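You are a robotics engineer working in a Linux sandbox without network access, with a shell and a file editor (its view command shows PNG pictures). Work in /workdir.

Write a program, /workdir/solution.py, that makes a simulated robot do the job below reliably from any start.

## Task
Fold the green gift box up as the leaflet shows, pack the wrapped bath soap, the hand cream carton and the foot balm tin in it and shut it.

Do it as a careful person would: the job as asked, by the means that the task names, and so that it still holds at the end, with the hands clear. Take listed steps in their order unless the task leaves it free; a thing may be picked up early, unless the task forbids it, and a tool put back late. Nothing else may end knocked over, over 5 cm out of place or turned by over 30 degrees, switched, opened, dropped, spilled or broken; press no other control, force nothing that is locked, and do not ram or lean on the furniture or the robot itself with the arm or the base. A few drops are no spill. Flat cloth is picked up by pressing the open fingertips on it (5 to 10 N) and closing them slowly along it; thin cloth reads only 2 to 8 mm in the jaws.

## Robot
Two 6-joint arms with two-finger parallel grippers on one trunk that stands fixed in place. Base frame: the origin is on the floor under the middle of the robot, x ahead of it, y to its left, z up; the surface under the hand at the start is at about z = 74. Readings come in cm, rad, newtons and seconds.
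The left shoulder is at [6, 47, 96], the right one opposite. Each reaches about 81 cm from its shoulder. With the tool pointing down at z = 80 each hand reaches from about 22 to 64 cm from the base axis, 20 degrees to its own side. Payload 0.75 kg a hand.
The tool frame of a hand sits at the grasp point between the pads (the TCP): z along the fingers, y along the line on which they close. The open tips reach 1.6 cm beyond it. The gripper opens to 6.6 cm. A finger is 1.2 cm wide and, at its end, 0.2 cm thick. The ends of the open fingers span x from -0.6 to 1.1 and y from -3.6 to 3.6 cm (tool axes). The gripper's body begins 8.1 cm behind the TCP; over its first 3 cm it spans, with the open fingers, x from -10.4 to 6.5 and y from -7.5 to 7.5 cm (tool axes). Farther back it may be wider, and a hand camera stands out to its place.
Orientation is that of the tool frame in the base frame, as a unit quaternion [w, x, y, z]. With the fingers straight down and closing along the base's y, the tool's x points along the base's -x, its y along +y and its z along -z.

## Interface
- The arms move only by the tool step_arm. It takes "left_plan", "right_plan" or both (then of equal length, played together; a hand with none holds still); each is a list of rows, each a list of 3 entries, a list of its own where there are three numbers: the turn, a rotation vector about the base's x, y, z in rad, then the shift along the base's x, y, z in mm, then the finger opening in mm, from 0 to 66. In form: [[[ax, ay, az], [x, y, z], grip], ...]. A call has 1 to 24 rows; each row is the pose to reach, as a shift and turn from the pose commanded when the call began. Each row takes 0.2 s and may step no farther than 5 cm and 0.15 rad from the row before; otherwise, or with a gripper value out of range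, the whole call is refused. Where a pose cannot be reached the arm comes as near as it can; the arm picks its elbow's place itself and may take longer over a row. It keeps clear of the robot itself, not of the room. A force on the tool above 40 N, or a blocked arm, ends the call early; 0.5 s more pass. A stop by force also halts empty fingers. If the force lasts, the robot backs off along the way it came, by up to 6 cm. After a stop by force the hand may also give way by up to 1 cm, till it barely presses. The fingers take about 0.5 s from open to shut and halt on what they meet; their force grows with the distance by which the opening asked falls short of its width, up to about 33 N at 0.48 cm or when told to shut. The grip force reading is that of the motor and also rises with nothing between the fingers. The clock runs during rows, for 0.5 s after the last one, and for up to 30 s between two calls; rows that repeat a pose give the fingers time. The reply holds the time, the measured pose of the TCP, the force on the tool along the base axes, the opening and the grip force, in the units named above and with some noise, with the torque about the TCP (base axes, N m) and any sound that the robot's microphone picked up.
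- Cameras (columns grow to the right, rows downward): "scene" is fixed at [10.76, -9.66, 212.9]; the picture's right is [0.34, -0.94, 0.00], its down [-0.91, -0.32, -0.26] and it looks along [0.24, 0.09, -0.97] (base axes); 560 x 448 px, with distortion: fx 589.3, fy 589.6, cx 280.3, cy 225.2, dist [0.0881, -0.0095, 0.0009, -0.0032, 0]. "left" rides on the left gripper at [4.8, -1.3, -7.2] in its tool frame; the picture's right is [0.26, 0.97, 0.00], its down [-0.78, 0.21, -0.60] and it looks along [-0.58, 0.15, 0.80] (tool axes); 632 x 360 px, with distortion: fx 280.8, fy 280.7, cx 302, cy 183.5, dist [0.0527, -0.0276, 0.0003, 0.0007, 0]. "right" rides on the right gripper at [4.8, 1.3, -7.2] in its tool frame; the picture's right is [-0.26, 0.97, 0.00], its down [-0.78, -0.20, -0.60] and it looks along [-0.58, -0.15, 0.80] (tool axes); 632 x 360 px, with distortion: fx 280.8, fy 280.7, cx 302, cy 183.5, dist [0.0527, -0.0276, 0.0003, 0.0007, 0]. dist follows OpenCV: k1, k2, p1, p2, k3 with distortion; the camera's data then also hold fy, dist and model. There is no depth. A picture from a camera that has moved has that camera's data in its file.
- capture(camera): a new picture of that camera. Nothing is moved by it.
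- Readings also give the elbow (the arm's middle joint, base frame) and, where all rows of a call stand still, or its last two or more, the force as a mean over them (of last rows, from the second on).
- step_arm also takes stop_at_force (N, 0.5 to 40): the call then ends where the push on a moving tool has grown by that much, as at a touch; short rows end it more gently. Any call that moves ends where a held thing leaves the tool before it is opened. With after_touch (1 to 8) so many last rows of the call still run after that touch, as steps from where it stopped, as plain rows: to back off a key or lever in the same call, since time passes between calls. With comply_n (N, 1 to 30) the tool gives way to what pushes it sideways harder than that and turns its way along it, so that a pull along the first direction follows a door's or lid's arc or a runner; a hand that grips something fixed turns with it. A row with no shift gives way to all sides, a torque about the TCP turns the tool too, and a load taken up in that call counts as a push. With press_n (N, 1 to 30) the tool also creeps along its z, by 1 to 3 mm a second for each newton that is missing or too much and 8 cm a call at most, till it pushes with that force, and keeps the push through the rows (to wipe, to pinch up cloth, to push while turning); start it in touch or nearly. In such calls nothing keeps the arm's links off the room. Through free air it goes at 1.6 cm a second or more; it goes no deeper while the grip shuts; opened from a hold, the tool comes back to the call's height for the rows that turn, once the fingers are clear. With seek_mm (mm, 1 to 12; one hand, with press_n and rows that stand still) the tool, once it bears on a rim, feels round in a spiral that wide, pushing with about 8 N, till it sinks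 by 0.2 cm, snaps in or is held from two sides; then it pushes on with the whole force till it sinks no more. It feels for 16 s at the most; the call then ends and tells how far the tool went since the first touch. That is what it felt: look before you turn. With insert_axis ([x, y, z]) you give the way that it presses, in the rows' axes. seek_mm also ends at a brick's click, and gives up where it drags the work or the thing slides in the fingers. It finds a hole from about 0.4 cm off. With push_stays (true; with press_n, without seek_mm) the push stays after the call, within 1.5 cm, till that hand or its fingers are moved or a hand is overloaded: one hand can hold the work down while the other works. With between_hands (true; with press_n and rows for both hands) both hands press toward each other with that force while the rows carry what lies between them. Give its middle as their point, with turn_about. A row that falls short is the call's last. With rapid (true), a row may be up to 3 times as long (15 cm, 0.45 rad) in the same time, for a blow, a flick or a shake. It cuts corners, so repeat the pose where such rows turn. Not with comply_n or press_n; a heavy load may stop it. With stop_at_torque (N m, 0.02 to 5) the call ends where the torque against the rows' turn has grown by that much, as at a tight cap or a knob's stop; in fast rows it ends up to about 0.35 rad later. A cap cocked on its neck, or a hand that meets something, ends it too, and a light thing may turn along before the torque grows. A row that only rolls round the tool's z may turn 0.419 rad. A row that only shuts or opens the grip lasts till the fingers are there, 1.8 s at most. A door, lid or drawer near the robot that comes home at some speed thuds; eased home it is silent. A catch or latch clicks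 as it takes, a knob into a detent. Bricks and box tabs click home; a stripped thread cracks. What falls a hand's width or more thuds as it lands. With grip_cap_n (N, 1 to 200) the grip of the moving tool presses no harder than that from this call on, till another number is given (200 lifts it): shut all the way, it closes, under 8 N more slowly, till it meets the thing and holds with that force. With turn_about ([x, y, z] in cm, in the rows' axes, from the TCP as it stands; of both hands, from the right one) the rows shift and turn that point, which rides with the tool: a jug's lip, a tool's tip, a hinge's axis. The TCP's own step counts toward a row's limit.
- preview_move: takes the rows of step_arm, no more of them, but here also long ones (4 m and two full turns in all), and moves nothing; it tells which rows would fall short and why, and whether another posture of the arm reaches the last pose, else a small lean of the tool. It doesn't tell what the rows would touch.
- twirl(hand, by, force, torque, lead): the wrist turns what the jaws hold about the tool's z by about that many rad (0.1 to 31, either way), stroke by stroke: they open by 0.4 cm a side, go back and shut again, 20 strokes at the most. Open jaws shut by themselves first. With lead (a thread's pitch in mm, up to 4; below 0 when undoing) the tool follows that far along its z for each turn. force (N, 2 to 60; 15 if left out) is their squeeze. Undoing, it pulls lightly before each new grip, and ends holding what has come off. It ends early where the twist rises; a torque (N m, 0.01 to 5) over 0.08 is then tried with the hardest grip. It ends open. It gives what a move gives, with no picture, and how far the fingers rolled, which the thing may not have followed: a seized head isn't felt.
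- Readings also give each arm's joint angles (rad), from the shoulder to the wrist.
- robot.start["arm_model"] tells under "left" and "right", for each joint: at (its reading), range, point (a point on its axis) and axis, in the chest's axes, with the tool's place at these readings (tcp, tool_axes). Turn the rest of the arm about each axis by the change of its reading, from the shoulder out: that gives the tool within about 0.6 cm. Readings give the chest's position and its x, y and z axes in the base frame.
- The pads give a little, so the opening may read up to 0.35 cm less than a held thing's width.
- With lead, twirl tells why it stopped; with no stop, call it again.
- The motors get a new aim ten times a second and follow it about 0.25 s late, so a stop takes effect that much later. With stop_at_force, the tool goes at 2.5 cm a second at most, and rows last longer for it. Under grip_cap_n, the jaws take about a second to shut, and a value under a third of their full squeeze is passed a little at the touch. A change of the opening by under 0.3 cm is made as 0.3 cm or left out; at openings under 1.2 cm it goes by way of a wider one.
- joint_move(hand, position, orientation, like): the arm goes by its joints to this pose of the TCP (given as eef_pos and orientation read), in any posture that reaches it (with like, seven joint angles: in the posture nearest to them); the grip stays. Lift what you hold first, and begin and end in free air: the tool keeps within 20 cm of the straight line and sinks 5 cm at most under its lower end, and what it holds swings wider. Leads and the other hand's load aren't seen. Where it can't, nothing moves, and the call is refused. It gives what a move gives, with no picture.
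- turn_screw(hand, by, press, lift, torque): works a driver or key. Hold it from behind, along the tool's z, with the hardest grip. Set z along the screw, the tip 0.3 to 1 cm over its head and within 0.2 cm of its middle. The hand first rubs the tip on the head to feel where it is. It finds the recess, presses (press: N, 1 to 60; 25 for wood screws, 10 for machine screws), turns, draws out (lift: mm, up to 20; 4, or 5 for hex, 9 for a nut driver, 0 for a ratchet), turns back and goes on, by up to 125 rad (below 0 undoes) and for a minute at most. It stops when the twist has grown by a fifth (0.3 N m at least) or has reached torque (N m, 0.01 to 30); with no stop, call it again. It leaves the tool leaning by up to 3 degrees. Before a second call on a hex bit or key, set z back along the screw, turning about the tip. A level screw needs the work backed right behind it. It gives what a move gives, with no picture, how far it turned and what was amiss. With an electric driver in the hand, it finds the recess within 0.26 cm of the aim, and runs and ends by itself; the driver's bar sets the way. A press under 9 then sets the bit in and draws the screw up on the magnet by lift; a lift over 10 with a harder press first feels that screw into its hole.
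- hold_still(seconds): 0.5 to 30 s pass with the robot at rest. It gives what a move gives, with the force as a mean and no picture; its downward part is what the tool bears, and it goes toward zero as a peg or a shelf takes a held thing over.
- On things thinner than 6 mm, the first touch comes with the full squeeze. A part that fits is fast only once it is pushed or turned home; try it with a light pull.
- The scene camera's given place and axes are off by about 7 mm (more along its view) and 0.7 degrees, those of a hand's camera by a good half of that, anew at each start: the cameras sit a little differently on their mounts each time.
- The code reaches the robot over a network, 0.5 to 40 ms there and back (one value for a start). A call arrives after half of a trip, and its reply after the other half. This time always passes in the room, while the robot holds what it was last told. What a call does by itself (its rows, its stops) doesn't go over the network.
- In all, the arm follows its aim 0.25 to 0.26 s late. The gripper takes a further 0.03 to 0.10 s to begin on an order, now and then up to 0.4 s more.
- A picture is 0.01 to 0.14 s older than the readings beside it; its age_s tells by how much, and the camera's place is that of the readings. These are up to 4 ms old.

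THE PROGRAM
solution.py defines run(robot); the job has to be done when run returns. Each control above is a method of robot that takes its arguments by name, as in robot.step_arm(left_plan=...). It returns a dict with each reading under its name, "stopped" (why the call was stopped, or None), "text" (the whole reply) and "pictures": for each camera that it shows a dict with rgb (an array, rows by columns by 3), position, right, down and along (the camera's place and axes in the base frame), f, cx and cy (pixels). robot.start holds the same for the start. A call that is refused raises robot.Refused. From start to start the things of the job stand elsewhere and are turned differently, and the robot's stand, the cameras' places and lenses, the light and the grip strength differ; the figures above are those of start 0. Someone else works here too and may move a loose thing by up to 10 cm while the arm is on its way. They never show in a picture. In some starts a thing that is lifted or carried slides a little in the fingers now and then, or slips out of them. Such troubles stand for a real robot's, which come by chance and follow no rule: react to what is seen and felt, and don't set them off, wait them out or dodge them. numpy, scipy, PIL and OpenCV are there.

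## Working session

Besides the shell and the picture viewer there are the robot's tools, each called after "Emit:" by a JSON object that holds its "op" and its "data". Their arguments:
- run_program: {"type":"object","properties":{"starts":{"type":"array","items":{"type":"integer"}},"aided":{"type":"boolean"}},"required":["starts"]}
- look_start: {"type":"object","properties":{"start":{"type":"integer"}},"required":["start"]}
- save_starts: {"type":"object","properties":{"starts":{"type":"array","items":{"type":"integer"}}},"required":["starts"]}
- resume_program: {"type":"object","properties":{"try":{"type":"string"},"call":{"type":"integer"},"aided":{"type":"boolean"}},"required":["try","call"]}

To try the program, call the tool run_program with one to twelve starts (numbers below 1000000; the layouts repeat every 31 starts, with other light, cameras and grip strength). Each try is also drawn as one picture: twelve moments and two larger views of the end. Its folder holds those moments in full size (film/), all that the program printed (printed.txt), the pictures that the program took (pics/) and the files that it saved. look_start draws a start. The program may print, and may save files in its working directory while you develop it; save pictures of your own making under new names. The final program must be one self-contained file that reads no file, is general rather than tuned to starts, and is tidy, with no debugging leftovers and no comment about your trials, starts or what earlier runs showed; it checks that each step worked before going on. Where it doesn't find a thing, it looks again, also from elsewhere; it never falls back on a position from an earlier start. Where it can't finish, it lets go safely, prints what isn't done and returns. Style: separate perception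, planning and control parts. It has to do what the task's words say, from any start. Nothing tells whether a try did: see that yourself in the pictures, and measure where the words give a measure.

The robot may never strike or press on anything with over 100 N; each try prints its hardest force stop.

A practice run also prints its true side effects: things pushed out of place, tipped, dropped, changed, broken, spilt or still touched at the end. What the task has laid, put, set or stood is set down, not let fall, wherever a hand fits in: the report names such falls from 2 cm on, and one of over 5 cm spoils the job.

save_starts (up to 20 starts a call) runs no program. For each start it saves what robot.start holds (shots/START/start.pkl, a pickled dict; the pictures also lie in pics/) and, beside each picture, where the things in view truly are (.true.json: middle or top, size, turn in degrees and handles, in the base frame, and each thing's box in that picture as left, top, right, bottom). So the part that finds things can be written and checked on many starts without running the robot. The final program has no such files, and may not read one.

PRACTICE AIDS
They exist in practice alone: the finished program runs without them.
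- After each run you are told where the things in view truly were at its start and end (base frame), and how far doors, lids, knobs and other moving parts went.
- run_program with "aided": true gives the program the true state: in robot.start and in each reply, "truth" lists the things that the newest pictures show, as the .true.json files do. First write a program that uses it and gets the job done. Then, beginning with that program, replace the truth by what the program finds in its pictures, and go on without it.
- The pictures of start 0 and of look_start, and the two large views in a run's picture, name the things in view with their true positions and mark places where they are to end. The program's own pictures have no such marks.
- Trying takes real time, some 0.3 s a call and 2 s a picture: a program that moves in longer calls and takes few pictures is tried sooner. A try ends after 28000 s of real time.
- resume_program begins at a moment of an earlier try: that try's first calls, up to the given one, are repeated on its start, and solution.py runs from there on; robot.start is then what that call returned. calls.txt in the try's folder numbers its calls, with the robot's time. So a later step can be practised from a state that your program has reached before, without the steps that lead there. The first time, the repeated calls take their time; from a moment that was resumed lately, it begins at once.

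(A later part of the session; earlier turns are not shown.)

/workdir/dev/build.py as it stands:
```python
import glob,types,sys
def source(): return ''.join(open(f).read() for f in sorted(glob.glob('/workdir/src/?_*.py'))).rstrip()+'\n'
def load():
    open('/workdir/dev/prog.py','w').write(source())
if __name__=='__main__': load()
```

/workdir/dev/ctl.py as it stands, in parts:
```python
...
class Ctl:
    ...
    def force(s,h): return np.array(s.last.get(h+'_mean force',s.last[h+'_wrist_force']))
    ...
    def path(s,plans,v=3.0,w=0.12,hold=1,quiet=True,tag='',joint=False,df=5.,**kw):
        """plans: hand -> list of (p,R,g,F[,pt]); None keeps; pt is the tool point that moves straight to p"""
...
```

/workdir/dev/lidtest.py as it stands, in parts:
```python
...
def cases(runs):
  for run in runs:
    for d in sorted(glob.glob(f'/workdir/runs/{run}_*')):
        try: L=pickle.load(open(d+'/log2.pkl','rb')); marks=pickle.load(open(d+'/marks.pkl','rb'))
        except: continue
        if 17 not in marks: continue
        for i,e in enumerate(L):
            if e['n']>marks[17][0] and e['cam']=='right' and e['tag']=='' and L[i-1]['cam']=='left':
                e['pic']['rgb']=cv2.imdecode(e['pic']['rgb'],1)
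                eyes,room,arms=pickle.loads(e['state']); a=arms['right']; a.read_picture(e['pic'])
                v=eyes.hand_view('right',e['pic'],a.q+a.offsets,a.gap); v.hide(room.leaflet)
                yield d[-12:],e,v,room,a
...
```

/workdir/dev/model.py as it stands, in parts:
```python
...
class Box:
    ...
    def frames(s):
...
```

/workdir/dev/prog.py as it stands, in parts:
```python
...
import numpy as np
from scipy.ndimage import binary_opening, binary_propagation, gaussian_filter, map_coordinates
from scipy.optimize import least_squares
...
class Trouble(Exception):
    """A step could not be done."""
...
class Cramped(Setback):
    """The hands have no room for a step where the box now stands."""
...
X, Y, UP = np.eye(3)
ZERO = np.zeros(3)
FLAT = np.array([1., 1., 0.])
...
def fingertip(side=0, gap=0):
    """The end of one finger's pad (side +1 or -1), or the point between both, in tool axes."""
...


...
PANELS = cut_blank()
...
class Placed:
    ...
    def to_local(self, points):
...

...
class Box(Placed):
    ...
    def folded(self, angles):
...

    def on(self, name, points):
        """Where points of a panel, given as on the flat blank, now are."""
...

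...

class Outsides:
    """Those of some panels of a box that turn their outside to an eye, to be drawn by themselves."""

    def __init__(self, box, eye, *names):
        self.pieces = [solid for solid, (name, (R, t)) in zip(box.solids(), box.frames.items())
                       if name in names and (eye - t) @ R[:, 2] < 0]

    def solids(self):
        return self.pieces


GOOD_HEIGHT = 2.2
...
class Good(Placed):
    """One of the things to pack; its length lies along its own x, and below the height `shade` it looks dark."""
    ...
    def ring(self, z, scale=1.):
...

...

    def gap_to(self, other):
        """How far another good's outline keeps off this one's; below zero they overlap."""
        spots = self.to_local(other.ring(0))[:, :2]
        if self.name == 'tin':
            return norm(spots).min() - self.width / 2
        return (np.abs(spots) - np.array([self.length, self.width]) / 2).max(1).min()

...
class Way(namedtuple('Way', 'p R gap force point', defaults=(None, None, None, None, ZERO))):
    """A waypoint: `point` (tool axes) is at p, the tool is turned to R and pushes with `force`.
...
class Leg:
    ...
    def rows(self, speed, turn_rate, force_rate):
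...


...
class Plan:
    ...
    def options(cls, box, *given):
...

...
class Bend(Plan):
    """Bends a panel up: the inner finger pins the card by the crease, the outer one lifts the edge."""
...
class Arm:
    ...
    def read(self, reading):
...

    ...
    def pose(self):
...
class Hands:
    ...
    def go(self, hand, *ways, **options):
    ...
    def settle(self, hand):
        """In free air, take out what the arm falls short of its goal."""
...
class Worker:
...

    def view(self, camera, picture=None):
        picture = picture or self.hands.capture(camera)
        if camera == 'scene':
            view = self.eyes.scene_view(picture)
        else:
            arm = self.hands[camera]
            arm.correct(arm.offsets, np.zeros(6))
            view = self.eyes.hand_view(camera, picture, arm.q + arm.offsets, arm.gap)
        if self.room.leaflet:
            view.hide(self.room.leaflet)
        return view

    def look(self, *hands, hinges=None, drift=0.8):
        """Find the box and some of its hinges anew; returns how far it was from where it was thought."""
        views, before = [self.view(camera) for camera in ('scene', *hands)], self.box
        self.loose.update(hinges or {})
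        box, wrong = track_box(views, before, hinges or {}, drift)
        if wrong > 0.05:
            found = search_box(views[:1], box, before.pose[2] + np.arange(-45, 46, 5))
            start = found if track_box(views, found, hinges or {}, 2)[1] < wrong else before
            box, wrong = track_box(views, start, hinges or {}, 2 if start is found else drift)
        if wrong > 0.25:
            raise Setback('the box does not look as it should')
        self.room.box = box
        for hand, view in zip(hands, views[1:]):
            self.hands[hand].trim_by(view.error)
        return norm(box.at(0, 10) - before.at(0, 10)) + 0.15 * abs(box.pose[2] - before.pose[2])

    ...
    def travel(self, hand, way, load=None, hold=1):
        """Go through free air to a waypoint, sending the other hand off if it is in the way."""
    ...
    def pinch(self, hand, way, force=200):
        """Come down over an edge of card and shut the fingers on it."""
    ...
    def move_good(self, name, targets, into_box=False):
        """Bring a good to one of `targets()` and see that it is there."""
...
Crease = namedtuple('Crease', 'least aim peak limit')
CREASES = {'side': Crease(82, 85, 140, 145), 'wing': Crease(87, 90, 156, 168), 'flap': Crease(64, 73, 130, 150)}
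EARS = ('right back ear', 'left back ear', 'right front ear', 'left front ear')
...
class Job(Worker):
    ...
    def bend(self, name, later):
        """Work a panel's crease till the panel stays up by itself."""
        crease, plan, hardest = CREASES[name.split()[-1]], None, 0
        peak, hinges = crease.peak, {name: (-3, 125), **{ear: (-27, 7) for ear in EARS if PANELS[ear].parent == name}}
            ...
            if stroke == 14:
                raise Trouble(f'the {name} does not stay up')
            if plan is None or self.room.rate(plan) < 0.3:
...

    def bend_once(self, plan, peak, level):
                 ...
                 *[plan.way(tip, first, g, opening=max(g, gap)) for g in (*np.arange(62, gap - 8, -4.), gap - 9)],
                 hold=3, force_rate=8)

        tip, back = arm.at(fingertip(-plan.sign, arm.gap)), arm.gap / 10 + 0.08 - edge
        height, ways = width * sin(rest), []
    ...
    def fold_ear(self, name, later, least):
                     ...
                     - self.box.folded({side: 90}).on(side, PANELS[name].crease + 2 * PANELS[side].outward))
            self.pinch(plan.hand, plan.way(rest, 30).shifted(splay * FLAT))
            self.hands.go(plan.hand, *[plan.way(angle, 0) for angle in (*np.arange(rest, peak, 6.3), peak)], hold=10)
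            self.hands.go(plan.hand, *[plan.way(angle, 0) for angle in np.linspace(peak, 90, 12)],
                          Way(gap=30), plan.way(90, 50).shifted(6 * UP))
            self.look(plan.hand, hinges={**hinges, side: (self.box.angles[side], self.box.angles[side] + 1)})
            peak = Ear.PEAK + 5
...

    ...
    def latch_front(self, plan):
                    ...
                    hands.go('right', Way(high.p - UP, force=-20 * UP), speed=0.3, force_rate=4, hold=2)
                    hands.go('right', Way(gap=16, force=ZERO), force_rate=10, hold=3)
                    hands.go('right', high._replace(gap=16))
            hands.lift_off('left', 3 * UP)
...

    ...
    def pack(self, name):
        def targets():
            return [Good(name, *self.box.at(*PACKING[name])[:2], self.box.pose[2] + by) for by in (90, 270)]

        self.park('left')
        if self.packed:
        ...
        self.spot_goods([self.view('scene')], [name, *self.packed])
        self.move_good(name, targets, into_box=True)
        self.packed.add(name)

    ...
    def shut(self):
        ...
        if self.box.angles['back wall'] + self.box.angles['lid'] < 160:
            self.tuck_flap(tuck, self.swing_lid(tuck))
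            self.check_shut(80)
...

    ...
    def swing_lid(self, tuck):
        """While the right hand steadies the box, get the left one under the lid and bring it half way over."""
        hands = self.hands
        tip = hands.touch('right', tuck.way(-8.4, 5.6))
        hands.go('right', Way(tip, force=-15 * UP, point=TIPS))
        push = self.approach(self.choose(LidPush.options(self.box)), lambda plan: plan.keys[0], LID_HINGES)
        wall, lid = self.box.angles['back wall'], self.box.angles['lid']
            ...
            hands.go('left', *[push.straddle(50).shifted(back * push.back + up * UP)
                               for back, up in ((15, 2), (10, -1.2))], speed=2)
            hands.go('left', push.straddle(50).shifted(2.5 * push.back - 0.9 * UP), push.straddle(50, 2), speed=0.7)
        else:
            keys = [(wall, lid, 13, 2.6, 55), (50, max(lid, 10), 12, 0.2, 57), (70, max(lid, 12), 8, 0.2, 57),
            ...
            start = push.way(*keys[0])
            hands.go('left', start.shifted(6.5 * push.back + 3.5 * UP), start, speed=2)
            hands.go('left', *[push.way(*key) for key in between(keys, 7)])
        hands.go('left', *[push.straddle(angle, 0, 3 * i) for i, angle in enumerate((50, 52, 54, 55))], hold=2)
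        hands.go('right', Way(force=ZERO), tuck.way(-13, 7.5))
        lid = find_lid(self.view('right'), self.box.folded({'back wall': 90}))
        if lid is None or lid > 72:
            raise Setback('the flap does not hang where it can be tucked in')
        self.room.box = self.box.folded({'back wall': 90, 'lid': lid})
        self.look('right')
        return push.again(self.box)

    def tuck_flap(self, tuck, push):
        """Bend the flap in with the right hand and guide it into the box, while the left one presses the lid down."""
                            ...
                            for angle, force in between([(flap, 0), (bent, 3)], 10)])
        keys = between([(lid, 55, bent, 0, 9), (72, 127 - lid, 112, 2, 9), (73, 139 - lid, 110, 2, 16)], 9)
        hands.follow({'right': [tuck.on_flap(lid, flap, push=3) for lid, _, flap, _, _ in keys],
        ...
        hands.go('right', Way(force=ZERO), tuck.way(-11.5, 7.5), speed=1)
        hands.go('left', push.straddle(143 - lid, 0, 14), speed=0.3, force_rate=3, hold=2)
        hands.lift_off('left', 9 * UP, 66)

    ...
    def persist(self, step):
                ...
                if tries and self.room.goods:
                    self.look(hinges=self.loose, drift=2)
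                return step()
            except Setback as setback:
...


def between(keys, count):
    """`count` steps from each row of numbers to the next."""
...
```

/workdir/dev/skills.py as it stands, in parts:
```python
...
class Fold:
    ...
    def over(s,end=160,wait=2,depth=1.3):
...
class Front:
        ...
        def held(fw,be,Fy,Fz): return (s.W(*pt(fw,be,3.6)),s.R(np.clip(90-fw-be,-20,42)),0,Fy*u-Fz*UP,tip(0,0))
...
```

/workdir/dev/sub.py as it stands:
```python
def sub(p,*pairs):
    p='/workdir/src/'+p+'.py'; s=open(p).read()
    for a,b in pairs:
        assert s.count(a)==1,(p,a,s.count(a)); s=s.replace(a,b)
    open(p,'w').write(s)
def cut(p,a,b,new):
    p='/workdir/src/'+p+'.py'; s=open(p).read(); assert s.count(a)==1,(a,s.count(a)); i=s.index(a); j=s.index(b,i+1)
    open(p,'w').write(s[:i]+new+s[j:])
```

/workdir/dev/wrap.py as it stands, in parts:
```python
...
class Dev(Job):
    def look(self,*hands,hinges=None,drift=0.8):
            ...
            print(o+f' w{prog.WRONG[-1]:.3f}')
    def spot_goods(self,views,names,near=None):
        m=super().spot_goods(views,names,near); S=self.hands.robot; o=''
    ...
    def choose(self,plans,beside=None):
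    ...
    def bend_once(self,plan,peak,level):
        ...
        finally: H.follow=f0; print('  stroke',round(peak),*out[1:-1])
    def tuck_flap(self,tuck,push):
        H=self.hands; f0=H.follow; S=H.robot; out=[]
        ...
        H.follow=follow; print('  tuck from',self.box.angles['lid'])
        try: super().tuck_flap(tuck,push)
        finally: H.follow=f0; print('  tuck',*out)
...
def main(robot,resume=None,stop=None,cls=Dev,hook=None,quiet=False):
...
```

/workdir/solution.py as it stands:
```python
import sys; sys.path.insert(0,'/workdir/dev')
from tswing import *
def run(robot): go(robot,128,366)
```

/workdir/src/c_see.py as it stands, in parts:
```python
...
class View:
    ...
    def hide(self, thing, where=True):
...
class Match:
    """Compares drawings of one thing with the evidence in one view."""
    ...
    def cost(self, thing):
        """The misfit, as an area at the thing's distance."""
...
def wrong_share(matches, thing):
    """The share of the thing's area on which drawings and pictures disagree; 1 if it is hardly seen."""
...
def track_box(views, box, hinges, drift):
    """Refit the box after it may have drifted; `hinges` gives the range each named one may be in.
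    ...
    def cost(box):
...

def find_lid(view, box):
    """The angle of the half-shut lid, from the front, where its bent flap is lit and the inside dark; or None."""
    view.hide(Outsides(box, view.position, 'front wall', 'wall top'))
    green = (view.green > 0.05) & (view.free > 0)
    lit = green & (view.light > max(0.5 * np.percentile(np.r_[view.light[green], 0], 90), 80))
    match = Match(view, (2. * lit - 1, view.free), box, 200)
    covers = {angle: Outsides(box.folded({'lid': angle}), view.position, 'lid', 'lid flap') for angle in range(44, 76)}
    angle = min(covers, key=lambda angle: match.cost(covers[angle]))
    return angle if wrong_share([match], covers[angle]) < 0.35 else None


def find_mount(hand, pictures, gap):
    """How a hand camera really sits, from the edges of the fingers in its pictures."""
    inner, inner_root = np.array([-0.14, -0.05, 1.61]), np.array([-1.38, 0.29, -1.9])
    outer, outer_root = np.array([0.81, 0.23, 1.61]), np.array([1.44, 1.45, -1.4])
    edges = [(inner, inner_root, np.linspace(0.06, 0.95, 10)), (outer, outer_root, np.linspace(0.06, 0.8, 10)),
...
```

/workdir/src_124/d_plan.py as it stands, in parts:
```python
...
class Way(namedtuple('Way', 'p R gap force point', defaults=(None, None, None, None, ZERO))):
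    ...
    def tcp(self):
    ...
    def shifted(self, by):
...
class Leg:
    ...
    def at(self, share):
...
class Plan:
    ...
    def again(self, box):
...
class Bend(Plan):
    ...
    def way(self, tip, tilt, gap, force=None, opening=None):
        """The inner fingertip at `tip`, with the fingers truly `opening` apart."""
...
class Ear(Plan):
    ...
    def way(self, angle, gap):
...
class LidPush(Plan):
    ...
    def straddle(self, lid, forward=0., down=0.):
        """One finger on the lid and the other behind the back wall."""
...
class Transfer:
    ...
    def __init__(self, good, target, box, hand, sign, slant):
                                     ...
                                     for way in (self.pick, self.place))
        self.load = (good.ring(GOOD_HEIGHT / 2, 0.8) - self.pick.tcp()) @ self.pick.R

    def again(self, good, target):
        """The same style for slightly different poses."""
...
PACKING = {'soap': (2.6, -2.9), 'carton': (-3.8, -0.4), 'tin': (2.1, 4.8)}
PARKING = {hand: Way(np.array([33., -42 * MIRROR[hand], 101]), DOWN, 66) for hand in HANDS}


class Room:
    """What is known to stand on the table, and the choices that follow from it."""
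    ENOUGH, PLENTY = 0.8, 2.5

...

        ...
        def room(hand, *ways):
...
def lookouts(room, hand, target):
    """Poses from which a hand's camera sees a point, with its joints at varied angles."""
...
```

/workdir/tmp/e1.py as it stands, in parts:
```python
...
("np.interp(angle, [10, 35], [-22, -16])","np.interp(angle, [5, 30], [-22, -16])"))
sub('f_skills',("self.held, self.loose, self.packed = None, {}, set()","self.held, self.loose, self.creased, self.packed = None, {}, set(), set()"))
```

```bash
cd /workdir; cat > tmp/e3.py <<'EOF'
import sys; sys.path.insert(0,'dev')
from sub import *
sub('b_model',('''class Outsides:
    """Those of some panels of a box that turn their outside to an eye, to be drawn by themselves."""

    def __init__(self, box, eye, *names):
        self.pieces = [solid for solid, (name, (R, t)) in zip(box.solids(), box.frames.items())
                       if name in names and (eye - t) @ R[:, 2] < 0]

    def solids(self):
        return self.pieces
''','''class Pieces:
    """Convex pieces to be drawn by themselves."""

    def __init__(self, pieces):
        self.pieces = pieces

    def solids(self):
        return self.pieces


def outsides(box, eye, *names):
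    """Those of some panels that turn their outside to an eye."""
    return Pieces([solid for solid, (name, (R, t)) in zip(box.solids(), box.frames.items())
                   if name in names and (eye - t) @ R[:, 2] < 0])
'''),
('''    def gap_to(self, other):''','''    def bulk(self):
        """A convex piece that holds the good with room to spare."""
        return np.array([self.ring(z, 1.3) for z in (-0.3, GOOD_HEIGHT + 0.5)])

    def gap_to(self, other):'''))
cut('c_see',"def find_lid(","def find_mount(",'''def find_lid(view, box):
    """The angle of the half-shut lid, from the front, where its bent flap is lit and the inside dark; or None."""
    view.hide(outsides(box, view.position, 'front wall', 'wall top'))
    green = (view.green > 0.05) & (view.free > 0)
    lit = binary_opening(green & (view.light > max(0.5 * np.percentile(np.r_[view.light[green], 0], 90), 80)),
                         np.ones((5, 5)))
    patches, count = label(lit)
    flap = patches == 1 + np.argmax(np.bincount(patches.ravel(), minlength=count + 2)[1:])
    match = Match(view, (2. * flap - 1, view.free), box, 200)
    covers = {angle: outsides(box.folded({'lid': angle}), view.position, 'lid', 'lid flap') for angle in range(40, 76)}
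    angle = min(covers, key=lambda angle: match.cost(covers[angle]))
    return angle if flap.sum() > 400 and wrong_share([match], covers[angle]) < 0.35 else None


''')
sub('a_head',("gaussian_filter, map_coordinates","gaussian_filter, label, map_coordinates"))
sub('d_plan',("""        self.load = (good.ring(GOOD_HEIGHT / 2, 0.8) - self.pick.tcp()) @ self.pick.R
""","""        self.load, self.bulk = ((points - self.pick.tcp()) @ self.pick.R
                                for points in (good.ring(GOOD_HEIGHT / 2, 0.8), good.bulk()))
"""),
("PARKING = {","""

def packed_places(box, name):
    return [Good(name, *box.at(*PACKING[name])[:2], box.pose[2] + by) for by in (90, 270)]


PARKING = {"""))
s=open('src/d_plan.py').read()
a=s.index("\n\ndef packed_places"); b=s.index("PARKING = {"); blk=s[a:b]; s=s[:a]+s[b:]
s=s.replace("\n\nclass Room:",blk+"class Room:"); open('src/d_plan.py','w').write(s)
sub('f_skills',("Outsides(","outsides("),
("    def view(self, camera, picture=None):","    def view(self, camera, picture=None, leaflet=False):"),
("        if self.room.leaflet:\n","        if self.room.leaflet and not leaflet:\n"),
("""        self.loose.update(hinges or {})
        box, wrong = track_box(views, before, hinges or {}, drift)
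""","""        self.loosen(hinges or {})
        goods = [packed_places(before, name)[0].bulk() for name in self.packed]
        if self.held:
            p, R = self.hands[self.held.hand].pose()
            goods.append(p + self.held.bulk @ R.T)
        for view in views:
            view.hide(Pieces(goods), view.green < 0.05)
        box, wrong = track_box(views, before, hinges or {}, drift)
"""),
("""    def spot_goods(self""",'''    def loosen(self, hinges):
        """Note ranges in which hinges may be found if the present step goes wrong."""
        for name, span in hinges.items():
            span = (*span, *self.loose.get(name, ()))
            self.loose[name] = (min(span), max(span))

    def look_over(self):
        """Find the box anew, and from above how its loose panels now stand."""
        self.look(hinges=self.loose, drift=2)
        if self.loose:
            spot = np.mean([self.box.on(name, PANELS[name].crease) for name in self.loose], axis=0)
            hand = 'left' if self.box.to_local(spot)[1] > 0 else 'right'
            self.travel(hand, lookouts(self.room, hand, spot)[1])
            self.look(hand, hinges=self.loose)

    def spot_goods(self'''))
sub('g_job',("""                    self.look(hinges=self.loose, drift=2)
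""","""                    self.look_over()
"""),
("'flap': Crease(64, 73, 130, 150)","'flap': Crease(66, 73, 130, 150)"),
("raise Trouble(f'the {name} does not stay up')","raise Cramped(f'the {name} does not stay up')"),
("""            self.pinch(plan.hand, plan.way(rest, 30).shifted(splay * FLAT))
""","""            self.loosen(hinges)
            self.pinch(plan.hand, plan.way(rest, 30).shifted(splay * FLAT))
"""),
("""            self.look(plan.hand, hinges={**hinges, side""","""            self.room.box = self.box.folded({name: 90})
            self.look(plan.hand, hinges={**hinges, side"""),
("""        def targets():
            return [Good(name, *self.box.at(*PACKING[name])[:2], self.box.pose[2] + by) for by in (90, 270)]

""",""),
("self.move_good(name, targets, into_box=True)","self.move_good(name, lambda: packed_places(self.box, name), into_box=True)"),
("self.tuck_flap(tuck, self.swing_lid(tuck))","self.tuck_flap(tuck, *self.swing_lid(tuck))"),
('''        """While the right hand steadies the box, get the left one under the lid and bring it half way over."""
''','''        """While the right hand steadies the box, get the left one under the lid and bring it half way over.

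        Returns the left hand's plan and the angle of the lid that it aims at.
        """
'''),
("""                               for back, up in ((15, 2), (10, -1.2))], speed=2)
""","""                               for back, up in ((15, 2), (10, -1.2))], speed=2)
            hands.settle('left')
"""),
("""3.5 * UP), start, speed=2)
""","""3.5 * UP), start, speed=2)
            hands.settle('left')
"""),
("""        lid = find_lid(self.view('right'), self.box.folded({'back wall': 90}))
        if lid is None or lid > 72:
""","""        for aim in (55, 62, 69, 76):
            hands.go('left', push.straddle(aim, 0, 9), speed=0.3)
            lid = find_lid(self.view('right', leaflet=True), self.box.folded({'back wall': 90}))
            if lid and lid > 49:
                break
        if lid is None or lid > 72:
"""),
("        return push.again(self.box)\n","        return push.again(self.box), aim\n"),
("def tuck_flap(self, tuck, push):","def tuck_flap(self, tuck, push, aim):"),
("between([(lid, 55, bent, 0, 9), (72, 127 - lid, 112, 2, 9), (73, 139 - lid, 110, 2, 16)], 9)",
 "between([(lid, aim, bent, 0, 9), (72, aim + 72 - lid, 112, 2, 9), (73, aim + 84 - lid, 110, 2, 16)], 9)"),
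("push.straddle(143 - lid, 0, 14)","push.straddle(aim + 88 - lid, 0, 14)"))
EOF
python3 tmp/e3.py; sed -i 's/def tuck_flap(self,tuck,push)/def tuck_flap(self,tuck,push,aim)/; s/super().tuck_flap(tuck,push)/super().tuck_flap(tuck,push,aim)/; s/print(.  tuck from.,self.box.angles\[.lid.\])/print("  tuck from",self.box.angles["lid"],aim)/' dev/wrap.py; sed -i 's/; v.hide(room.leaflet)//' dev/lidtest.py; python3 dev/build.py; sed -n '/^GRID/,/^class Room/p' src/d_plan.py; python3 dev/lidtest.py 121 124 128 | cut -c1-50 | paste - - ; grep -n "stopped in row" -B2 runs/128_start37[35]/log.txt | cut -c1-150
```

```text
GRID = np.stack(np.meshgrid(np.arange(26, 58, 1.5), np.arange(-16, 32, 2.)), -1).reshape(-1, 2)
HANDY, MIDDLE = np.array([[44., -28., TABLE], [40., -15., TABLE]])
PACKING = {'soap': (2.6, -2.9), 'carton': (-3.8, -0.4), 'tin': (2.1, 4.8)}
PARKING = {hand: Way(np.array([33., -42 * MIRROR[hand], 101]), DOWN, 66) for hand in HANDS}


def packed_places(box, name):
    return [Good(name, *box.at(*PACKING[name])[:2], box.pose[2] + by) for by in (90, 270)]


class Room:
121_start356 656 57 true bw 90 l 58 lf 69 believed	121_start357 733 64 true bw 90 l 61 lf 70 believed
121_start358 634 57 true bw 90 l 57 lf 71 believed	121_start362 690 56 true bw 90 l 54 lf 73 believed
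124_start367 740 47 true bw 90 l 48 lf 69 believed	124_start368 611 52 true bw 90 l 53 lf 69 believed
124_start369 694 56 true bw 90 l 56 lf 71 believed	124_start370 704 60 true bw 90 l 60 lf 69 believed
124_start371 732 57 true bw 90 l 57 lf 70 believed	124_start372 601 61 true bw 90 l 62 lf 70 believed
128_start365 829 None true bw 90 l 45 lf 62 believ	128_start365 857 None true bw 90 l 45 lf 62 believ
128_start365 883 None true bw 90 l 46 lf 62 believ	128_start365 908 49 true bw 90 l 49 lf 62 believed
128_start365 932 48 true bw 90 l 48 lf 62 believed	128_start365 956 47 true bw 90 l 47 lf 62 believed
128_start365 982 52 true bw 90 l 51 lf 62 believed	128_start365 1008 51 true bw 90 l 50 lf 62 believe
128_start366 738 None true bw 90 l 45 lf 72 believ	128_start366 764 None true bw 90 l 43 lf 72 believ
128_start366 791 None true bw 90 l 42 lf 72 believ	128_start366 816 47 true bw 90 l 48 lf 72 believed
128_start366 841 50 true bw 90 l 52 lf 72 believed	128_start366 867 54 true bw 90 l 55 lf 72 believed
128_start366 893 55 true bw 90 l 56 lf 72 believed	128_start366 919 57 true bw 90 l 58 lf 72 believed
128_start373 796 57 true bw 90 l 58 lf 70 believed	128_start375 730 57 true bw 90 l 57 lf 70 believed
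128_start376 603 52 true bw 90 l 52 lf 70 believed	128_start377 698 65 true bw 90 l 65 lf 69 believed
128_start378 709 58 true bw 90 l 58 lf 70 believed	
runs/128_start373/log.txt-92-  stroke 156 21(1.1 0.4 g56/9) 13(0.8 0.4 g39/0)
runs/128_start373/log.txt-93-  #401 bend l [37.6  1.  -1. ] e[-0.4 -0.3 -0.3] rlw=11/11 trim[-0.2  0.  -0.1]0.6 w0.000
runs/128_start373/log.txt:94:    !407 ['stopped in row 10 (left hand): the force on the tool passed its limit at 40 N (the readings are from after the
runs/128_start373/log.txt-95-  stroke 156 26(1.8 0.4 g59/13)
runs/128_start373/log.txt:96:Trying again: a move was stopped: stopped in row 10 (left hand): the force on the tool passed its limit at 40 N (the read
--
runs/128_start375/log.txt-89-  stroke 156 23(1.4 0.3 g60/16) 15(1.2 0.4 g38/0)
runs/128_start375/log.txt-90-  #419 bend l [37.7  0.4 -0. ] e[-0.1 -0.2 -0.7] rlw=7/5 trim[-0.1 -0.1 -0. ]0.3 w0.000
runs/128_start375/log.txt:91:    !424 ['stopped in row 9 (left hand): the force on the tool passed its limit at 40 N (the readings are from after the 
runs/128_start375/log.txt-92-  stroke 156 25(1.7 0.3 g61/15)
runs/128_start375/log.txt:93:Trying again: a move was stopped: stopped in row 9 (left hand): the force on the tool passed its limit at 40 N (the readi
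```

```bash
cd /workdir; cat > dev/ttilt.py <<'EOF'
from wrap import *
def mk(name,chunk):
  def hook(job):
    H=job.hands; p0=H.play; S=H.robot
    job.look('left',hinges={name:(-3,30)})
    plan=job.choose(Bend.options(job.box,name)); a=H[plan.hand]; side=np.cross(UP,plan.out)
    np.set_printoptions(precision=2)
    def show(t):
        F=np.array(S.last['left_wrist_force']); tip=a.at(fingertip(-plan.sign,a.gap)); o=a.at(fingertip(plan.sign,a.gap))
        print(t,'F',np.round([F@plan.out,F@side,F[2]]),'in %.2f %.2f out %.2f %.2f'%((plan.crease-tip)@plan.out,tip[2]-74,(plan.crease-o)@plan.out,o[2]-74),'g%.0f/%.0f/%.0f'%(a.gap,a.goal.gap,a.squeeze),np.degrees(a.q))
    def play(queue,options):
        fr=sys._getframe(3)
        if fr.f_code.co_name=='bend_once' and options.get('grip_cap_n') and len(queue['left'])>15:
            show('before'); rows=queue['left']
            for i in range(0,14,chunk): p0({'left':rows[i:i+chunk]},options); show(i+chunk)
            p0({'left':rows[14:]},options); show('end')
        else: p0(queue,options)
    H.play=play
    try: job.bend_once(plan,156,-3.2)
    except Setback as e: print(e)
  return hook
def go(robot,run,start,call,name,chunk): main(robot,resume=(run,call,start),hook=mk(name,chunk))
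EOF
printf "import sys; sys.path.insert(0,'/workdir/dev')\nfrom ttilt import *\ndef run(robot): go(robot,128,375,419,'right lid wing',2)\n" > solution.py
```

```text
(no output)
```

Emit:
{"op": "resume_program", "data": {"try": "128_start375", "call": 419, "aided": true}}

```text
start 375: the program ran to its end; ended at 743 s after 8 calls; force stops 0; side effects: none; picture: runs/130_start375/film.png
truly, at the start (base frame, cm): green gift box middle [50.2, 25.0, 74.1], turned 18.0 degrees; wrapped bath soap middle [47.2, -24.5, 75.1], turned -108.0 degrees; green gift box inside top [50.1, 25.1, 74.3], turned 18.0 degrees; hand cream carton middle [37.0, -9.6, 75.1], turned -70.0 degrees; foot balm tin middle [55.0, -13.0, 75.1], turned 26.0 degrees; green gift box left side middle [38.5, 21.2, 74.1], turned to 0.0 degrees (shut 90.0, open 0.0); green gift box left front ear middle [42.0, 10.5, 74.1], turned to -0.0 degrees (shut 90.0, open 0.0); green gift box left back ear middle [35.0, 31.9, 74.1], turned to 0.0 degrees (shut 90.0, open 0.0); green gift box front wall middle [53.7, 14.2, 74.1], turned to -0.0 degrees (shut 90.0, open 0.0); green gift box wall top middle [54.6, 11.4, 74.1], turned to -0.0 degrees (shut 90.0, open 0.0); green gift box inner wall middle [55.5, 8.6, 74.1], turned to -0.0 degrees (shut 90.0, open 0.0); green gift box back wall middle [46.7, 35.7, 74.1], turned to -0.0 degrees (shut 90.0, open 0.0); green gift box left lid wing middle [32.5, 42.9, 74.1], turned to 0.0 degrees (shut 90.0, open 0.0); green gift box lid middle [43.3, 46.0, 74.1], turned to 0.0 degrees (shut 90.0, open 0.0); green gift box right side middle [61.9, 28.8, 74.1], turned to 0.0 degrees (shut 90.0, open 0.0); green gift box right front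 ear middle [65.4, 18.1, 74.1], turned to -0.0 degrees (shut 90.0, open 0.0)
truly, at the end (base frame, cm): green gift box middle [37.5, 0.6, 74.2], turned 3.0 degrees; wrapped bath soap middle [41.2, -37.9, 75.1], turned -180.0 degrees; green gift box inside top [37.5, 0.8, 74.3], turned 3.0 degrees; hand cream carton middle [53.9, -25.9, 75.1], turned 1.0 degrees; foot balm tin middle [53.6, -38.0, 75.1], turned 12.0 degrees; green gift box right lid wing middle [47.8, 23.5, 74.6], turned to 12.7 degrees (shut 90.0, open 0.0); green gift box lid middle [36.6, 22.7, 74.1], turned to 0.0 degrees (shut 90.0, open 0.0); green gift box right back ear middle [43.9, 9.3, 76.9], turned to 88.3 degrees (shut 90.0, open 0.0); green gift box lid flap middle [36.1, 33.0, 74.2], turned to 0.3 degrees (shut 90.0, open 0.0); green gift box back wall middle [37.0, 11.9, 74.2], turned to -0.0 degrees (shut 90.0, open 0.0); green gift box right side middle [47.2, 1.0, 76.8], turned to 88.9 degrees (shut 90.0, open 0.0); green gift box left back ear middle [30.4, 8.7, 76.9], turned to 89.1 degrees (shut 90.0, open 0.0); green gift box left lid wing middle [25.3, 22.6, 74.2], turned to 0.1 degrees (shut 90.0, open 0.0); green gift box right front ear middle [44.7, -7.4, 76.9], turned to 89.6 degrees (shut 90.0, open 0.0); green gift box left side middle [27.8, 0.2, 76.8], turned to 88.9 degrees (shut 90.0, open 0.0); green gift box wall top middle [37.9, -7.7, 79.5], turned to 84.3 degrees (shut 90.0, open 0.0)
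truly, parts that move: green gift box left side turns from 90 (shut) to 0 (open) degrees: 0 at the start, 0 to 144.1 on the way, 88.9 at the end; green gift box left front ear turns from 90 (shut) to 0 (open) degrees: -0 at the start, -22.8 to 158.8 on the way, 89.6 at the end; green gift box left back ear turns from 90 (shut) to 0 (open) degrees: 0 at the start, -22.7 to 160 on the way, 89.1 at the end; green gift box front wall turns from 90 (shut) to 0 (open) degrees: -0 at the start, -0.2 to 90.6 on the way, 89.5 at the end; green gift box wall top turns from 90 (shut) to 0 (open) degrees: -0 at the start, -0.3 to 84.4 on the way, 84.3 at the end; green gift box inner wall turns from 90 (shut) to 0 (open) degrees: -0 at the start, -0.2 to 122.6 on the way, 94.8 at the end; green gift box back wall turns from 90 (shut) to 0 (open) degrees: -0 at the start, -1.6 to 6 on the way, -0 at the end; green gift box left lid wing turns from 90 (shut) to 0 (open) degrees: 0 at the start, 0 to 0.1 on the way, 0.1 at the end
  #421 hook l [37.7  0.3 -0. ] e[-0.1 -0.3 -0.7] rlw=7/5 trim[-0.1 -0.   0. ]0.3 w0.000
  plan Bend ('right lid wing', 'left', 1, 0) 5.0 
  stroke 156 21(1.2 0.3 g57/15) 14(0.5 0.5 g39/0)
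#427 [12s] fw=90 iw=95 lbe=89 lfe=90 ls=89 rbe=88 rfe=90 rlw=13 rs=89 wt=84
```

```bash
cd /workdir; sed -i "s/if fr.f_code.co_name=='bend_once' and options/if options/" dev/ttilt.py
```

```text
(no output)
```

Emit:
{"op": "resume_program", "data": {"try": "128_start375", "call": 419, "aided": true}}

```text
start 375: the program ran to its end; ended at 752 s after 15 calls; force stops 0; side effects: none; picture: runs/131_start375/film.png
truly, at the start (base frame, cm): green gift box middle [50.2, 25.0, 74.1], turned 18.0 degrees; wrapped bath soap middle [47.2, -24.5, 75.1], turned -108.0 degrees; green gift box inside top [50.1, 25.1, 74.3], turned 18.0 degrees; hand cream carton middle [37.0, -9.6, 75.1], turned -70.0 degrees; foot balm tin middle [55.0, -13.0, 75.1], turned 26.0 degrees; green gift box left side middle [38.5, 21.2, 74.1], turned to 0.0 degrees (shut 90.0, open 0.0); green gift box left front ear middle [42.0, 10.5, 74.1], turned to -0.0 degrees (shut 90.0, open 0.0); green gift box left back ear middle [35.0, 31.9, 74.1], turned to 0.0 degrees (shut 90.0, open 0.0); green gift box front wall middle [53.7, 14.2, 74.1], turned to -0.0 degrees (shut 90.0, open 0.0); green gift box wall top middle [54.6, 11.4, 74.1], turned to -0.0 degrees (shut 90.0, open 0.0); green gift box inner wall middle [55.5, 8.6, 74.1], turned to -0.0 degrees (shut 90.0, open 0.0); green gift box back wall middle [46.7, 35.7, 74.1], turned to -0.0 degrees (shut 90.0, open 0.0); green gift box left lid wing middle [32.5, 42.9, 74.1], turned to 0.0 degrees (shut 90.0, open 0.0); green gift box lid middle [43.3, 46.0, 74.1], turned to 0.0 degrees (shut 90.0, open 0.0); green gift box right side middle [61.9, 28.8, 74.1], turned to 0.0 degrees (shut 90.0, open 0.0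); green gift box right front ear middle [65.4, 18.1, 74.1], turned to -0.0 degrees (shut 90.0, open 0.0)
truly, at the end (base frame, cm): green gift box middle [37.6, 0.6, 74.2], turned 3.0 degrees; wrapped bath soap middle [41.2, -37.9, 75.1], turned -180.0 degrees; green gift box inside top [37.6, 0.7, 74.3], turned 3.0 degrees; hand cream carton middle [53.9, -25.9, 75.1], turned 1.0 degrees; foot balm tin middle [53.6, -38.0, 75.1], turned 12.0 degrees; green gift box right lid wing middle [47.5, 23.6, 75.0], turned to 24.3 degrees (shut 90.0, open 0.0); green gift box lid middle [36.5, 22.7, 74.1], turned to 0.0 degrees (shut 90.0, open 0.0); green gift box right back ear middle [43.9, 9.3, 76.9], turned to 88.3 degrees (shut 90.0, open 0.0); green gift box lid flap middle [36.0, 33.0, 74.2], turned to 0.2 degrees (shut 90.0, open 0.0); green gift box back wall middle [37.0, 11.9, 74.2], turned to -0.0 degrees (shut 90.0, open 0.0); green gift box right side middle [47.3, 1.1, 76.8], turned to 88.9 degrees (shut 90.0, open 0.0); green gift box left back ear middle [30.4, 8.6, 76.9], turned to 89.1 degrees (shut 90.0, open 0.0); green gift box left lid wing middle [25.2, 22.4, 74.2], turned to 0.1 degrees (shut 90.0, open 0.0); green gift box right front ear middle [44.8, -7.4, 76.9], turned to 89.6 degrees (shut 90.0, open 0.0); green gift box left side middle [27.9, 0.1, 76.8], turned to 88.9 degrees (shut 90.0, open 0.0); green gift box wall top middle [38.0, -7.8, 79.5], turned to 84.3 degrees (shut 90.0, open 0.0)
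truly, parts that move: green gift box left side turns from 90 (shut) to 0 (open) degrees: 0 at the start, 0 to 88.9 on the way, 88.9 at the end; green gift box left front ear turns from 90 (shut) to 0 (open) degrees: -0 at the start, -0 to -0 on the way, -0 at the end; green gift box left back ear turns from 90 (shut) to 0 (open) degrees: 0 at the start, 0 to 89.2 on the way, 89.1 at the end; green gift box front wall turns from 90 (shut) to 0 (open) degrees: -0 at the start, -0 to -0 on the way, -0 at the end; green gift box wall top turns from 90 (shut) to 0 (open) degrees: -0 at the start, -0 to 84.4 on the way, 84.3 at the end; green gift box inner wall turns from 90 (shut) to 0 (open) degrees: -0 at the start, -0 to 94.9 on the way, 94.9 at the end; green gift box back wall turns from 90 (shut) to 0 (open) degrees: -0 at the start, -0.2 to -0 on the way, -0 at the end; green gift box left lid wing turns from 90 (shut) to 0 (open) degrees: 0 at the start, 0 to 0.1 on the way, 0.1 at the end
  #421 hook l [37.7  0.4 -0. ] e[-0.1 -0.2 -0.8] rlw=6/5 trim[-0.1 -0.1 -0. ]0.3 w0.000
  plan Bend ('right lid wing', 'left', 1, 0) 5.0 
before F [ 4. -1. 22.] in 1.26 0.30 out -4.58 0.01 g58/51/15 [ 26.98  43.33  83.42   2.43  55.98 -64.43]
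2 F [ 5. -2. 24.] in 1.21 0.30 out -4.58 0.72 g58/47/15 [ 28.5   39.51  90.4   -1.95  46.82 -60.13]
4 F [ 5. -2. 23.] in 1.22 0.31 out -4.39 1.51 g57/47/15 [ 30.57  35.9   97.78 -10.04  36.99 -51.65]
6 F [ 5. -1. 14.] in 0.64 0.36 out -3.82 2.01 g48/46/8 [ 32.53  33.24 104.88 -24.35  27.41 -36.44]
8 F [ 7. -3. 13.] in 0.57 0.41 out -3.54 2.61 g47/44/6 [ 34.8   31.75 110.63 -48.2   21.75 -11.02]
10 F [ 7. -2. 12.] in 0.46 0.47 out -3.14 3.08 g44/43/3 [ 37.01  31.32 115.81 -80.    21.48  22.63]
12 F [ 6. -1. 13.] in 0.53 0.58 out -2.51 3.45 g42/41/7 [  39.48   31.96  120.06 -103.28   27.36   47.91]
14 F [ 6. -2. 13.] in 0.56 0.63 out -2.23 3.69 g41/40/8 [  40.97   32.91  121.85 -111.14   32.35   56.69]
end F [ 6. -1. 14.] in 0.56 0.63 out -2.22 3.69 g41/40/8 [  40.96   32.91  121.91 -111.31   32.38   56.78]
  stroke 156 22(1.3 0.3 g58/15) 15(0.6 0.6 g41/8)
#434 [21s] fw=90 iw=95 lbe=89 lfe=90 ls=89 rbe=88 rfe=90 rlw=24 rs=89 wt=84
```

```bash
cd /workdir; sed -n '1,/^class Plan/p' src/d_plan.py; grep -n "def wrist_ease" -A6 src/*.py
```

```text
# ---------------------------------------------------------------- planning

class Way(namedtuple('Way', 'p R gap force point', defaults=(None, None, None, None, ZERO))):
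    """A waypoint: `point` (tool axes) is at p, the tool is turned to R and pushes with `force`.

    What is None stays as it was.
    """

    def tcp(self):
        return self.p - self.R @ self.point

    def shifted(self, by):
        return self._replace(p=self.p + by)


class Leg:
    """The way from one waypoint to the next: straight for its point, or straight in the joints."""

    def __init__(self, hand, start, way, by_joints):
        self.hand, self.start, self.by_joints = hand, start, by_joints
        self.origin = start.p + start.R @ way.point
        self.end = Way(*(old if new is None else new for old, new in zip(start._replace(p=self.origin), way[:4])),
                       way.point)
        self.twist = to_rotvec(self.end.R @ start.R.T)
        self.joints = [inverse(hand, w.tcp(), w.R) for w in (start, self.end)]

    def at(self, share):
        if self.by_joints:
            p, R = forward(self.hand, self.joints[0] * (1 - share) + self.joints[1] * share)
        else:
            R = from_rotvec(self.twist * share) @ self.start.R
            p = self.origin * (1 - share) + self.end.p * share - R @ self.end.point
        return Way(p, R, self.end.gap, self.start.force * (1 - share) + self.end.force * share)

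    def rows(self, speed, turn_rate, force_rate):
        ways = [self.at(share) for share in np.linspace(0, 1, 7 if self.by_joints else 2)]
        most = max(max(norm(b.p - a.p) / speed, norm(to_rotvec(b.R @ a.R.T)) / turn_rate,
                       norm(b.force - a.force) / force_rate) for a, b in zip(ways, ways[1:]))
        return max(1, int(np.ceil(most * (len(ways) - 1) - 1e-6)))


def stacked(ways):
    """The places and axes of the tool at some waypoints, and their widest opening."""
    return np.array([w.tcp() for w in ways]), np.array([w.R for w in ways]), max(w.gap for w in ways)


def placed(points, poses):
    """Points near the origin, turned and shifted by each of the poses."""
    shifts = np.pad(poses[:, None, :2], ((0, 0), (0, 0), (0, 1)))
    return points @ np.swapaxes(turn(UP, poses[:, 2]), 1, 2) + shifts


def apart(balls, others):
    """The gap between two sets of balls."""
    (a, a_radii), (b, b_radii) = balls, others
    return (norm(a[..., None, :] - b.reshape(-1, 3)) - a_radii[:, None] - np.resize(b_radii, b.size // 3)).min((-1, -2))


def wrist_ease(q):
    """How far the wrist keeps from going straight, where it would flip, between a row of joint angles; in cm."""
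    bends = q[..., 4, None] * np.stack([np.cos(q[..., 3]), np.sin(q[..., 3])], -1)
    least = norm(np.linspace(bends[..., :-1, :], bends[..., 1:, :], 12)).min((0, -1))
    return np.where(np.abs(np.diff(q, axis=-2)).max((-1, -2)) < 3, 25 * (least - JOINT_LOW[4]), -9)


def clear_of(balls, cloud):
    return (cKDTree(cloud).query(balls[0])[0] - balls[1]).min(-1)


class Plan:
src/d_plan.py:59:def wrist_ease(q):
src/d_plan.py-60-    """How far the wrist keeps from going straight, where it would flip, between a row of joint angles; in cm."""
src/d_plan.py-61-    bends = q[..., 4, None] * np.stack([np.cos(q[..., 3]), np.sin(q[..., 3])], -1)
src/d_plan.py-62-    least = norm(np.linspace(bends[..., :-1, :], bends[..., 1:, :], 12)).min((0, -1))
src/d_plan.py-63-    return np.where(np.abs(np.diff(q, axis=-2)).max((-1, -2)) < 3, 25 * (least - JOINT_LOW[4]), -9)
src/d_plan.py-64-
src/d_plan.py-65-
```

```bash
cd /workdir; cat > tmp/e4.py <<'EOF'
import sys; sys.path.insert(0,'dev')
from sub import *
sub('d_plan',("""        return max(1, int(np.ceil(most * (len(ways) - 1) - 1e-6)))
""","""        swing = np.abs(self.joints[1] - self.joints[0]).max() / PRESSING_JOINT_STEP * self.end.force.any()
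        return max(1, int(np.ceil(max(most * (len(ways) - 1), min(swing, 12)) - 1e-6)))
"""),
("""# ---------------------------------------------------------------- planning

""","""# ---------------------------------------------------------------- planning

PRESSING_JOINT_STEP = 0.11


"""))
sub('g_job',("""                    hands.go('right', Way(gap=16, force=ZERO), force_rate=10, hold=3)
""","""                    hands.go('right', Way(hands['right'].pose()[0], force=ZERO), Way(gap=16), force_rate=7, hold=3)
"""),
("hold=3, force_rate=8)\n\n        tip, back","hold=3, force_rate=6)\n\n        tip, back"))
EOF
python3 tmp/e4.py; python3 dev/build.py; printf "import sys; sys.path.insert(0,'/workdir/dev')\nfrom wrap import *\ndef run(robot): main(robot,resume=(128,17,366))\n" > solution.py
```

```text
(no output)
```

Emit:
{"op": "resume_program", "data": {"try": "128_start366", "call": 720, "aided": true}}

```text
start 366: the program ran to its end; ended at 1301 s after 52 calls; force stops 0; side effects: none; picture: runs/132_start366/film.png
truly, at the start (base frame, cm): green gift box middle [34.4, 21.1, 74.1], turned 48.0 degrees; wrapped bath soap middle [43.8, -4.2, 75.1], turned -27.0 degrees; green gift box inside top [34.2, 21.3, 74.3], turned 48.0 degrees; hand cream carton middle [55.9, -20.6, 75.1], turned 92.0 degrees; foot balm tin middle [53.4, 2.3, 75.1], turned -116.0 degrees; green gift box right side middle [42.6, 30.3, 74.1], turned to 0.0 degrees (shut 90.0, open 0.0); green gift box right front ear middle [51.0, 22.7, 74.1], turned to -0.0 degrees (shut 90.0, open 0.0); green gift box right back ear middle [34.3, 37.8, 74.1], turned to 0.0 degrees (shut 90.0, open 0.0); green gift box front wall middle [42.8, 13.5, 74.1], turned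 to -0.0 degrees (shut 90.0, open 0.0); leaflet middle [66.1, 36.0, 87.3], turned -53.0 degrees; green gift box wall top middle [45.0, 11.5, 74.1], turned to -0.0 degrees (shut 90.0, open 0.0); green gift box back wall middle [26.0, 28.7, 74.1], turned to -0.0 degrees (shut 90.0, open 0.0); green gift box inner wall middle [47.2, 9.6, 74.1], turned to -0.0 degrees (shut 90.0, open 0.0); green gift box left side middle [26.1, 12.0, 74.1], turned to 0.0 degrees (shut 90.0, open 0.0); green gift box right lid wing middle [25.3, 44.6, 74.1], turned to 0.0 degrees (shut 90.0, open 0.0); green gift box left front ear middle [34.5, 4.5, 74.1], turned to -0.0 degrees (shut 90.0, open 0.0)
truly, at the end (base frame, cm): green gift box middle [43.6, 1.3, 74.1], turned 10.0 degrees; wrapped bath soap middle [46.9, -1.1, 75.4], turned -81.0 degrees; foot balm tin middle [44.8, 6.0, 75.4], turned -88.0 degrees; leaflet middle [66.1, 36.0, 87.3], turned -53.0 degrees; green gift box wall top middle [45.0, -6.9, 79.5], turned to 85.6 degrees (shut 90.0, open 0.0); green gift box right back ear middle [48.9, 10.7, 76.8], turned to 89.5 degrees (shut 90.0, open 0.0); green gift box front wall middle [45.0, -7.2, 76.8], turned to 89.5 degrees (shut 90.0, open 0.0); green gift box inner wall middle [44.9, -6.5, 76.9], turned to 93.6 degrees (shut 90.0, open 0.0)
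truly, parts that move: green gift box right side turns from 90 (shut) to 0 (open) degrees: 0 at the start, 0 to 89.6 on the way, 89.6 at the end; green gift box right front ear turns from 90 (shut) to 0 (open) degrees: -0 at the start, -0 to 89.6 on the way, 89.6 at the end; green gift box right back ear turns from 90 (shut) to 0 (open) degrees: 0 at the start, 0 to 91.9 on the way, 89.5 at the end; green gift box front wall turns from 90 (shut) to 0 (open) degrees: -0 at the start, -0 to 89.5 on the way, 89.5 at the end; green gift box wall top turns from 90 (shut) to 0 (open) degrees: -0 at the start, -0 to 85.7 on the way, 85.6 at the end; green gift box back wall turns from 90 (shut) to 0 (open) degrees: -0 at the start, -0 to 90.6 on the way, 87.9 at the end; green gift box inner wall turns from 90 (shut) to 0 (open) degrees: -0 at the start, -0 to 93.9 on the way, 93.6 at the end; green gift box left side turns from 90 (shut) to 0 (open) degrees: 0 at the start, 0 to 89.6 on the way, 89.6 at the end
== 17 #720 shut the lid [0s] bw=21 fw=90 iw=94 lbe=87 lfe=90 llw=89 ls=89 lf=72 rbe=88 rfe=90 rlw=91 rs=89 wt=85
  plan Tuck (1,) 5.0 
  #723 approach r [43.2  2.6  9.1] e[-0.3  0.3 -0.2] bw=8/21 l=16/-1 trim[-0.1 -0.1 -0. ]0.4 w0.002
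  plan LidPush (1,) 2.2 
  #732 approach l [43.2  2.5  9.2] e[-0.3  0.2 -0.1] bw=11/21 l=13/-1 trim[ 0.1  0.3 -0.1]0.5 w0.006
  #746 swing_lid r [43.1  2.3  9. ] e[-0.4 -0.  -0.4]  trim[ 0.1 -0.5  0.4]0.5 w0.016
  tuck from 55 62
  tuck 57/72 59/126 79/122 79/122 82/93 92/88
  check [43.3  1.7  9.6] 95 82 [0.003, 0.003] bw=88 fw=90 iw=94 lbe=90 lfe=90 llw=89 ls=90 l=91 lf=89 rbe=90 rfe=90 rlw=91 rs=90 wt=86
  check [43.3  1.5  9.5] 89 89 [0.002, 0.003] bw=88 fw=90 iw=94 lbe=90 lfe=90 llw=89 ls=90 l=94 lf=85 rbe=90 rfe=90 rlw=91 rs=90 wt=86
DONE travel err [0.5 0.5 0.6] [-0.   0.1 -0.2]
#772 [67s] bw=88 fw=90 iw=94 lbe=90 lfe=90 llw=89 ls=90 l=94 lf=85 rbe=90 rfe=90 rlw=91 rs=90 wt=86
```

```bash
cd /workdir; printf "import sys; sys.path.insert(0,'/workdir/dev')\nfrom wrap import *\ndef run(robot): main(robot,resume=(128,17,365))\n" > solution.py
```

```text
(no output)
```

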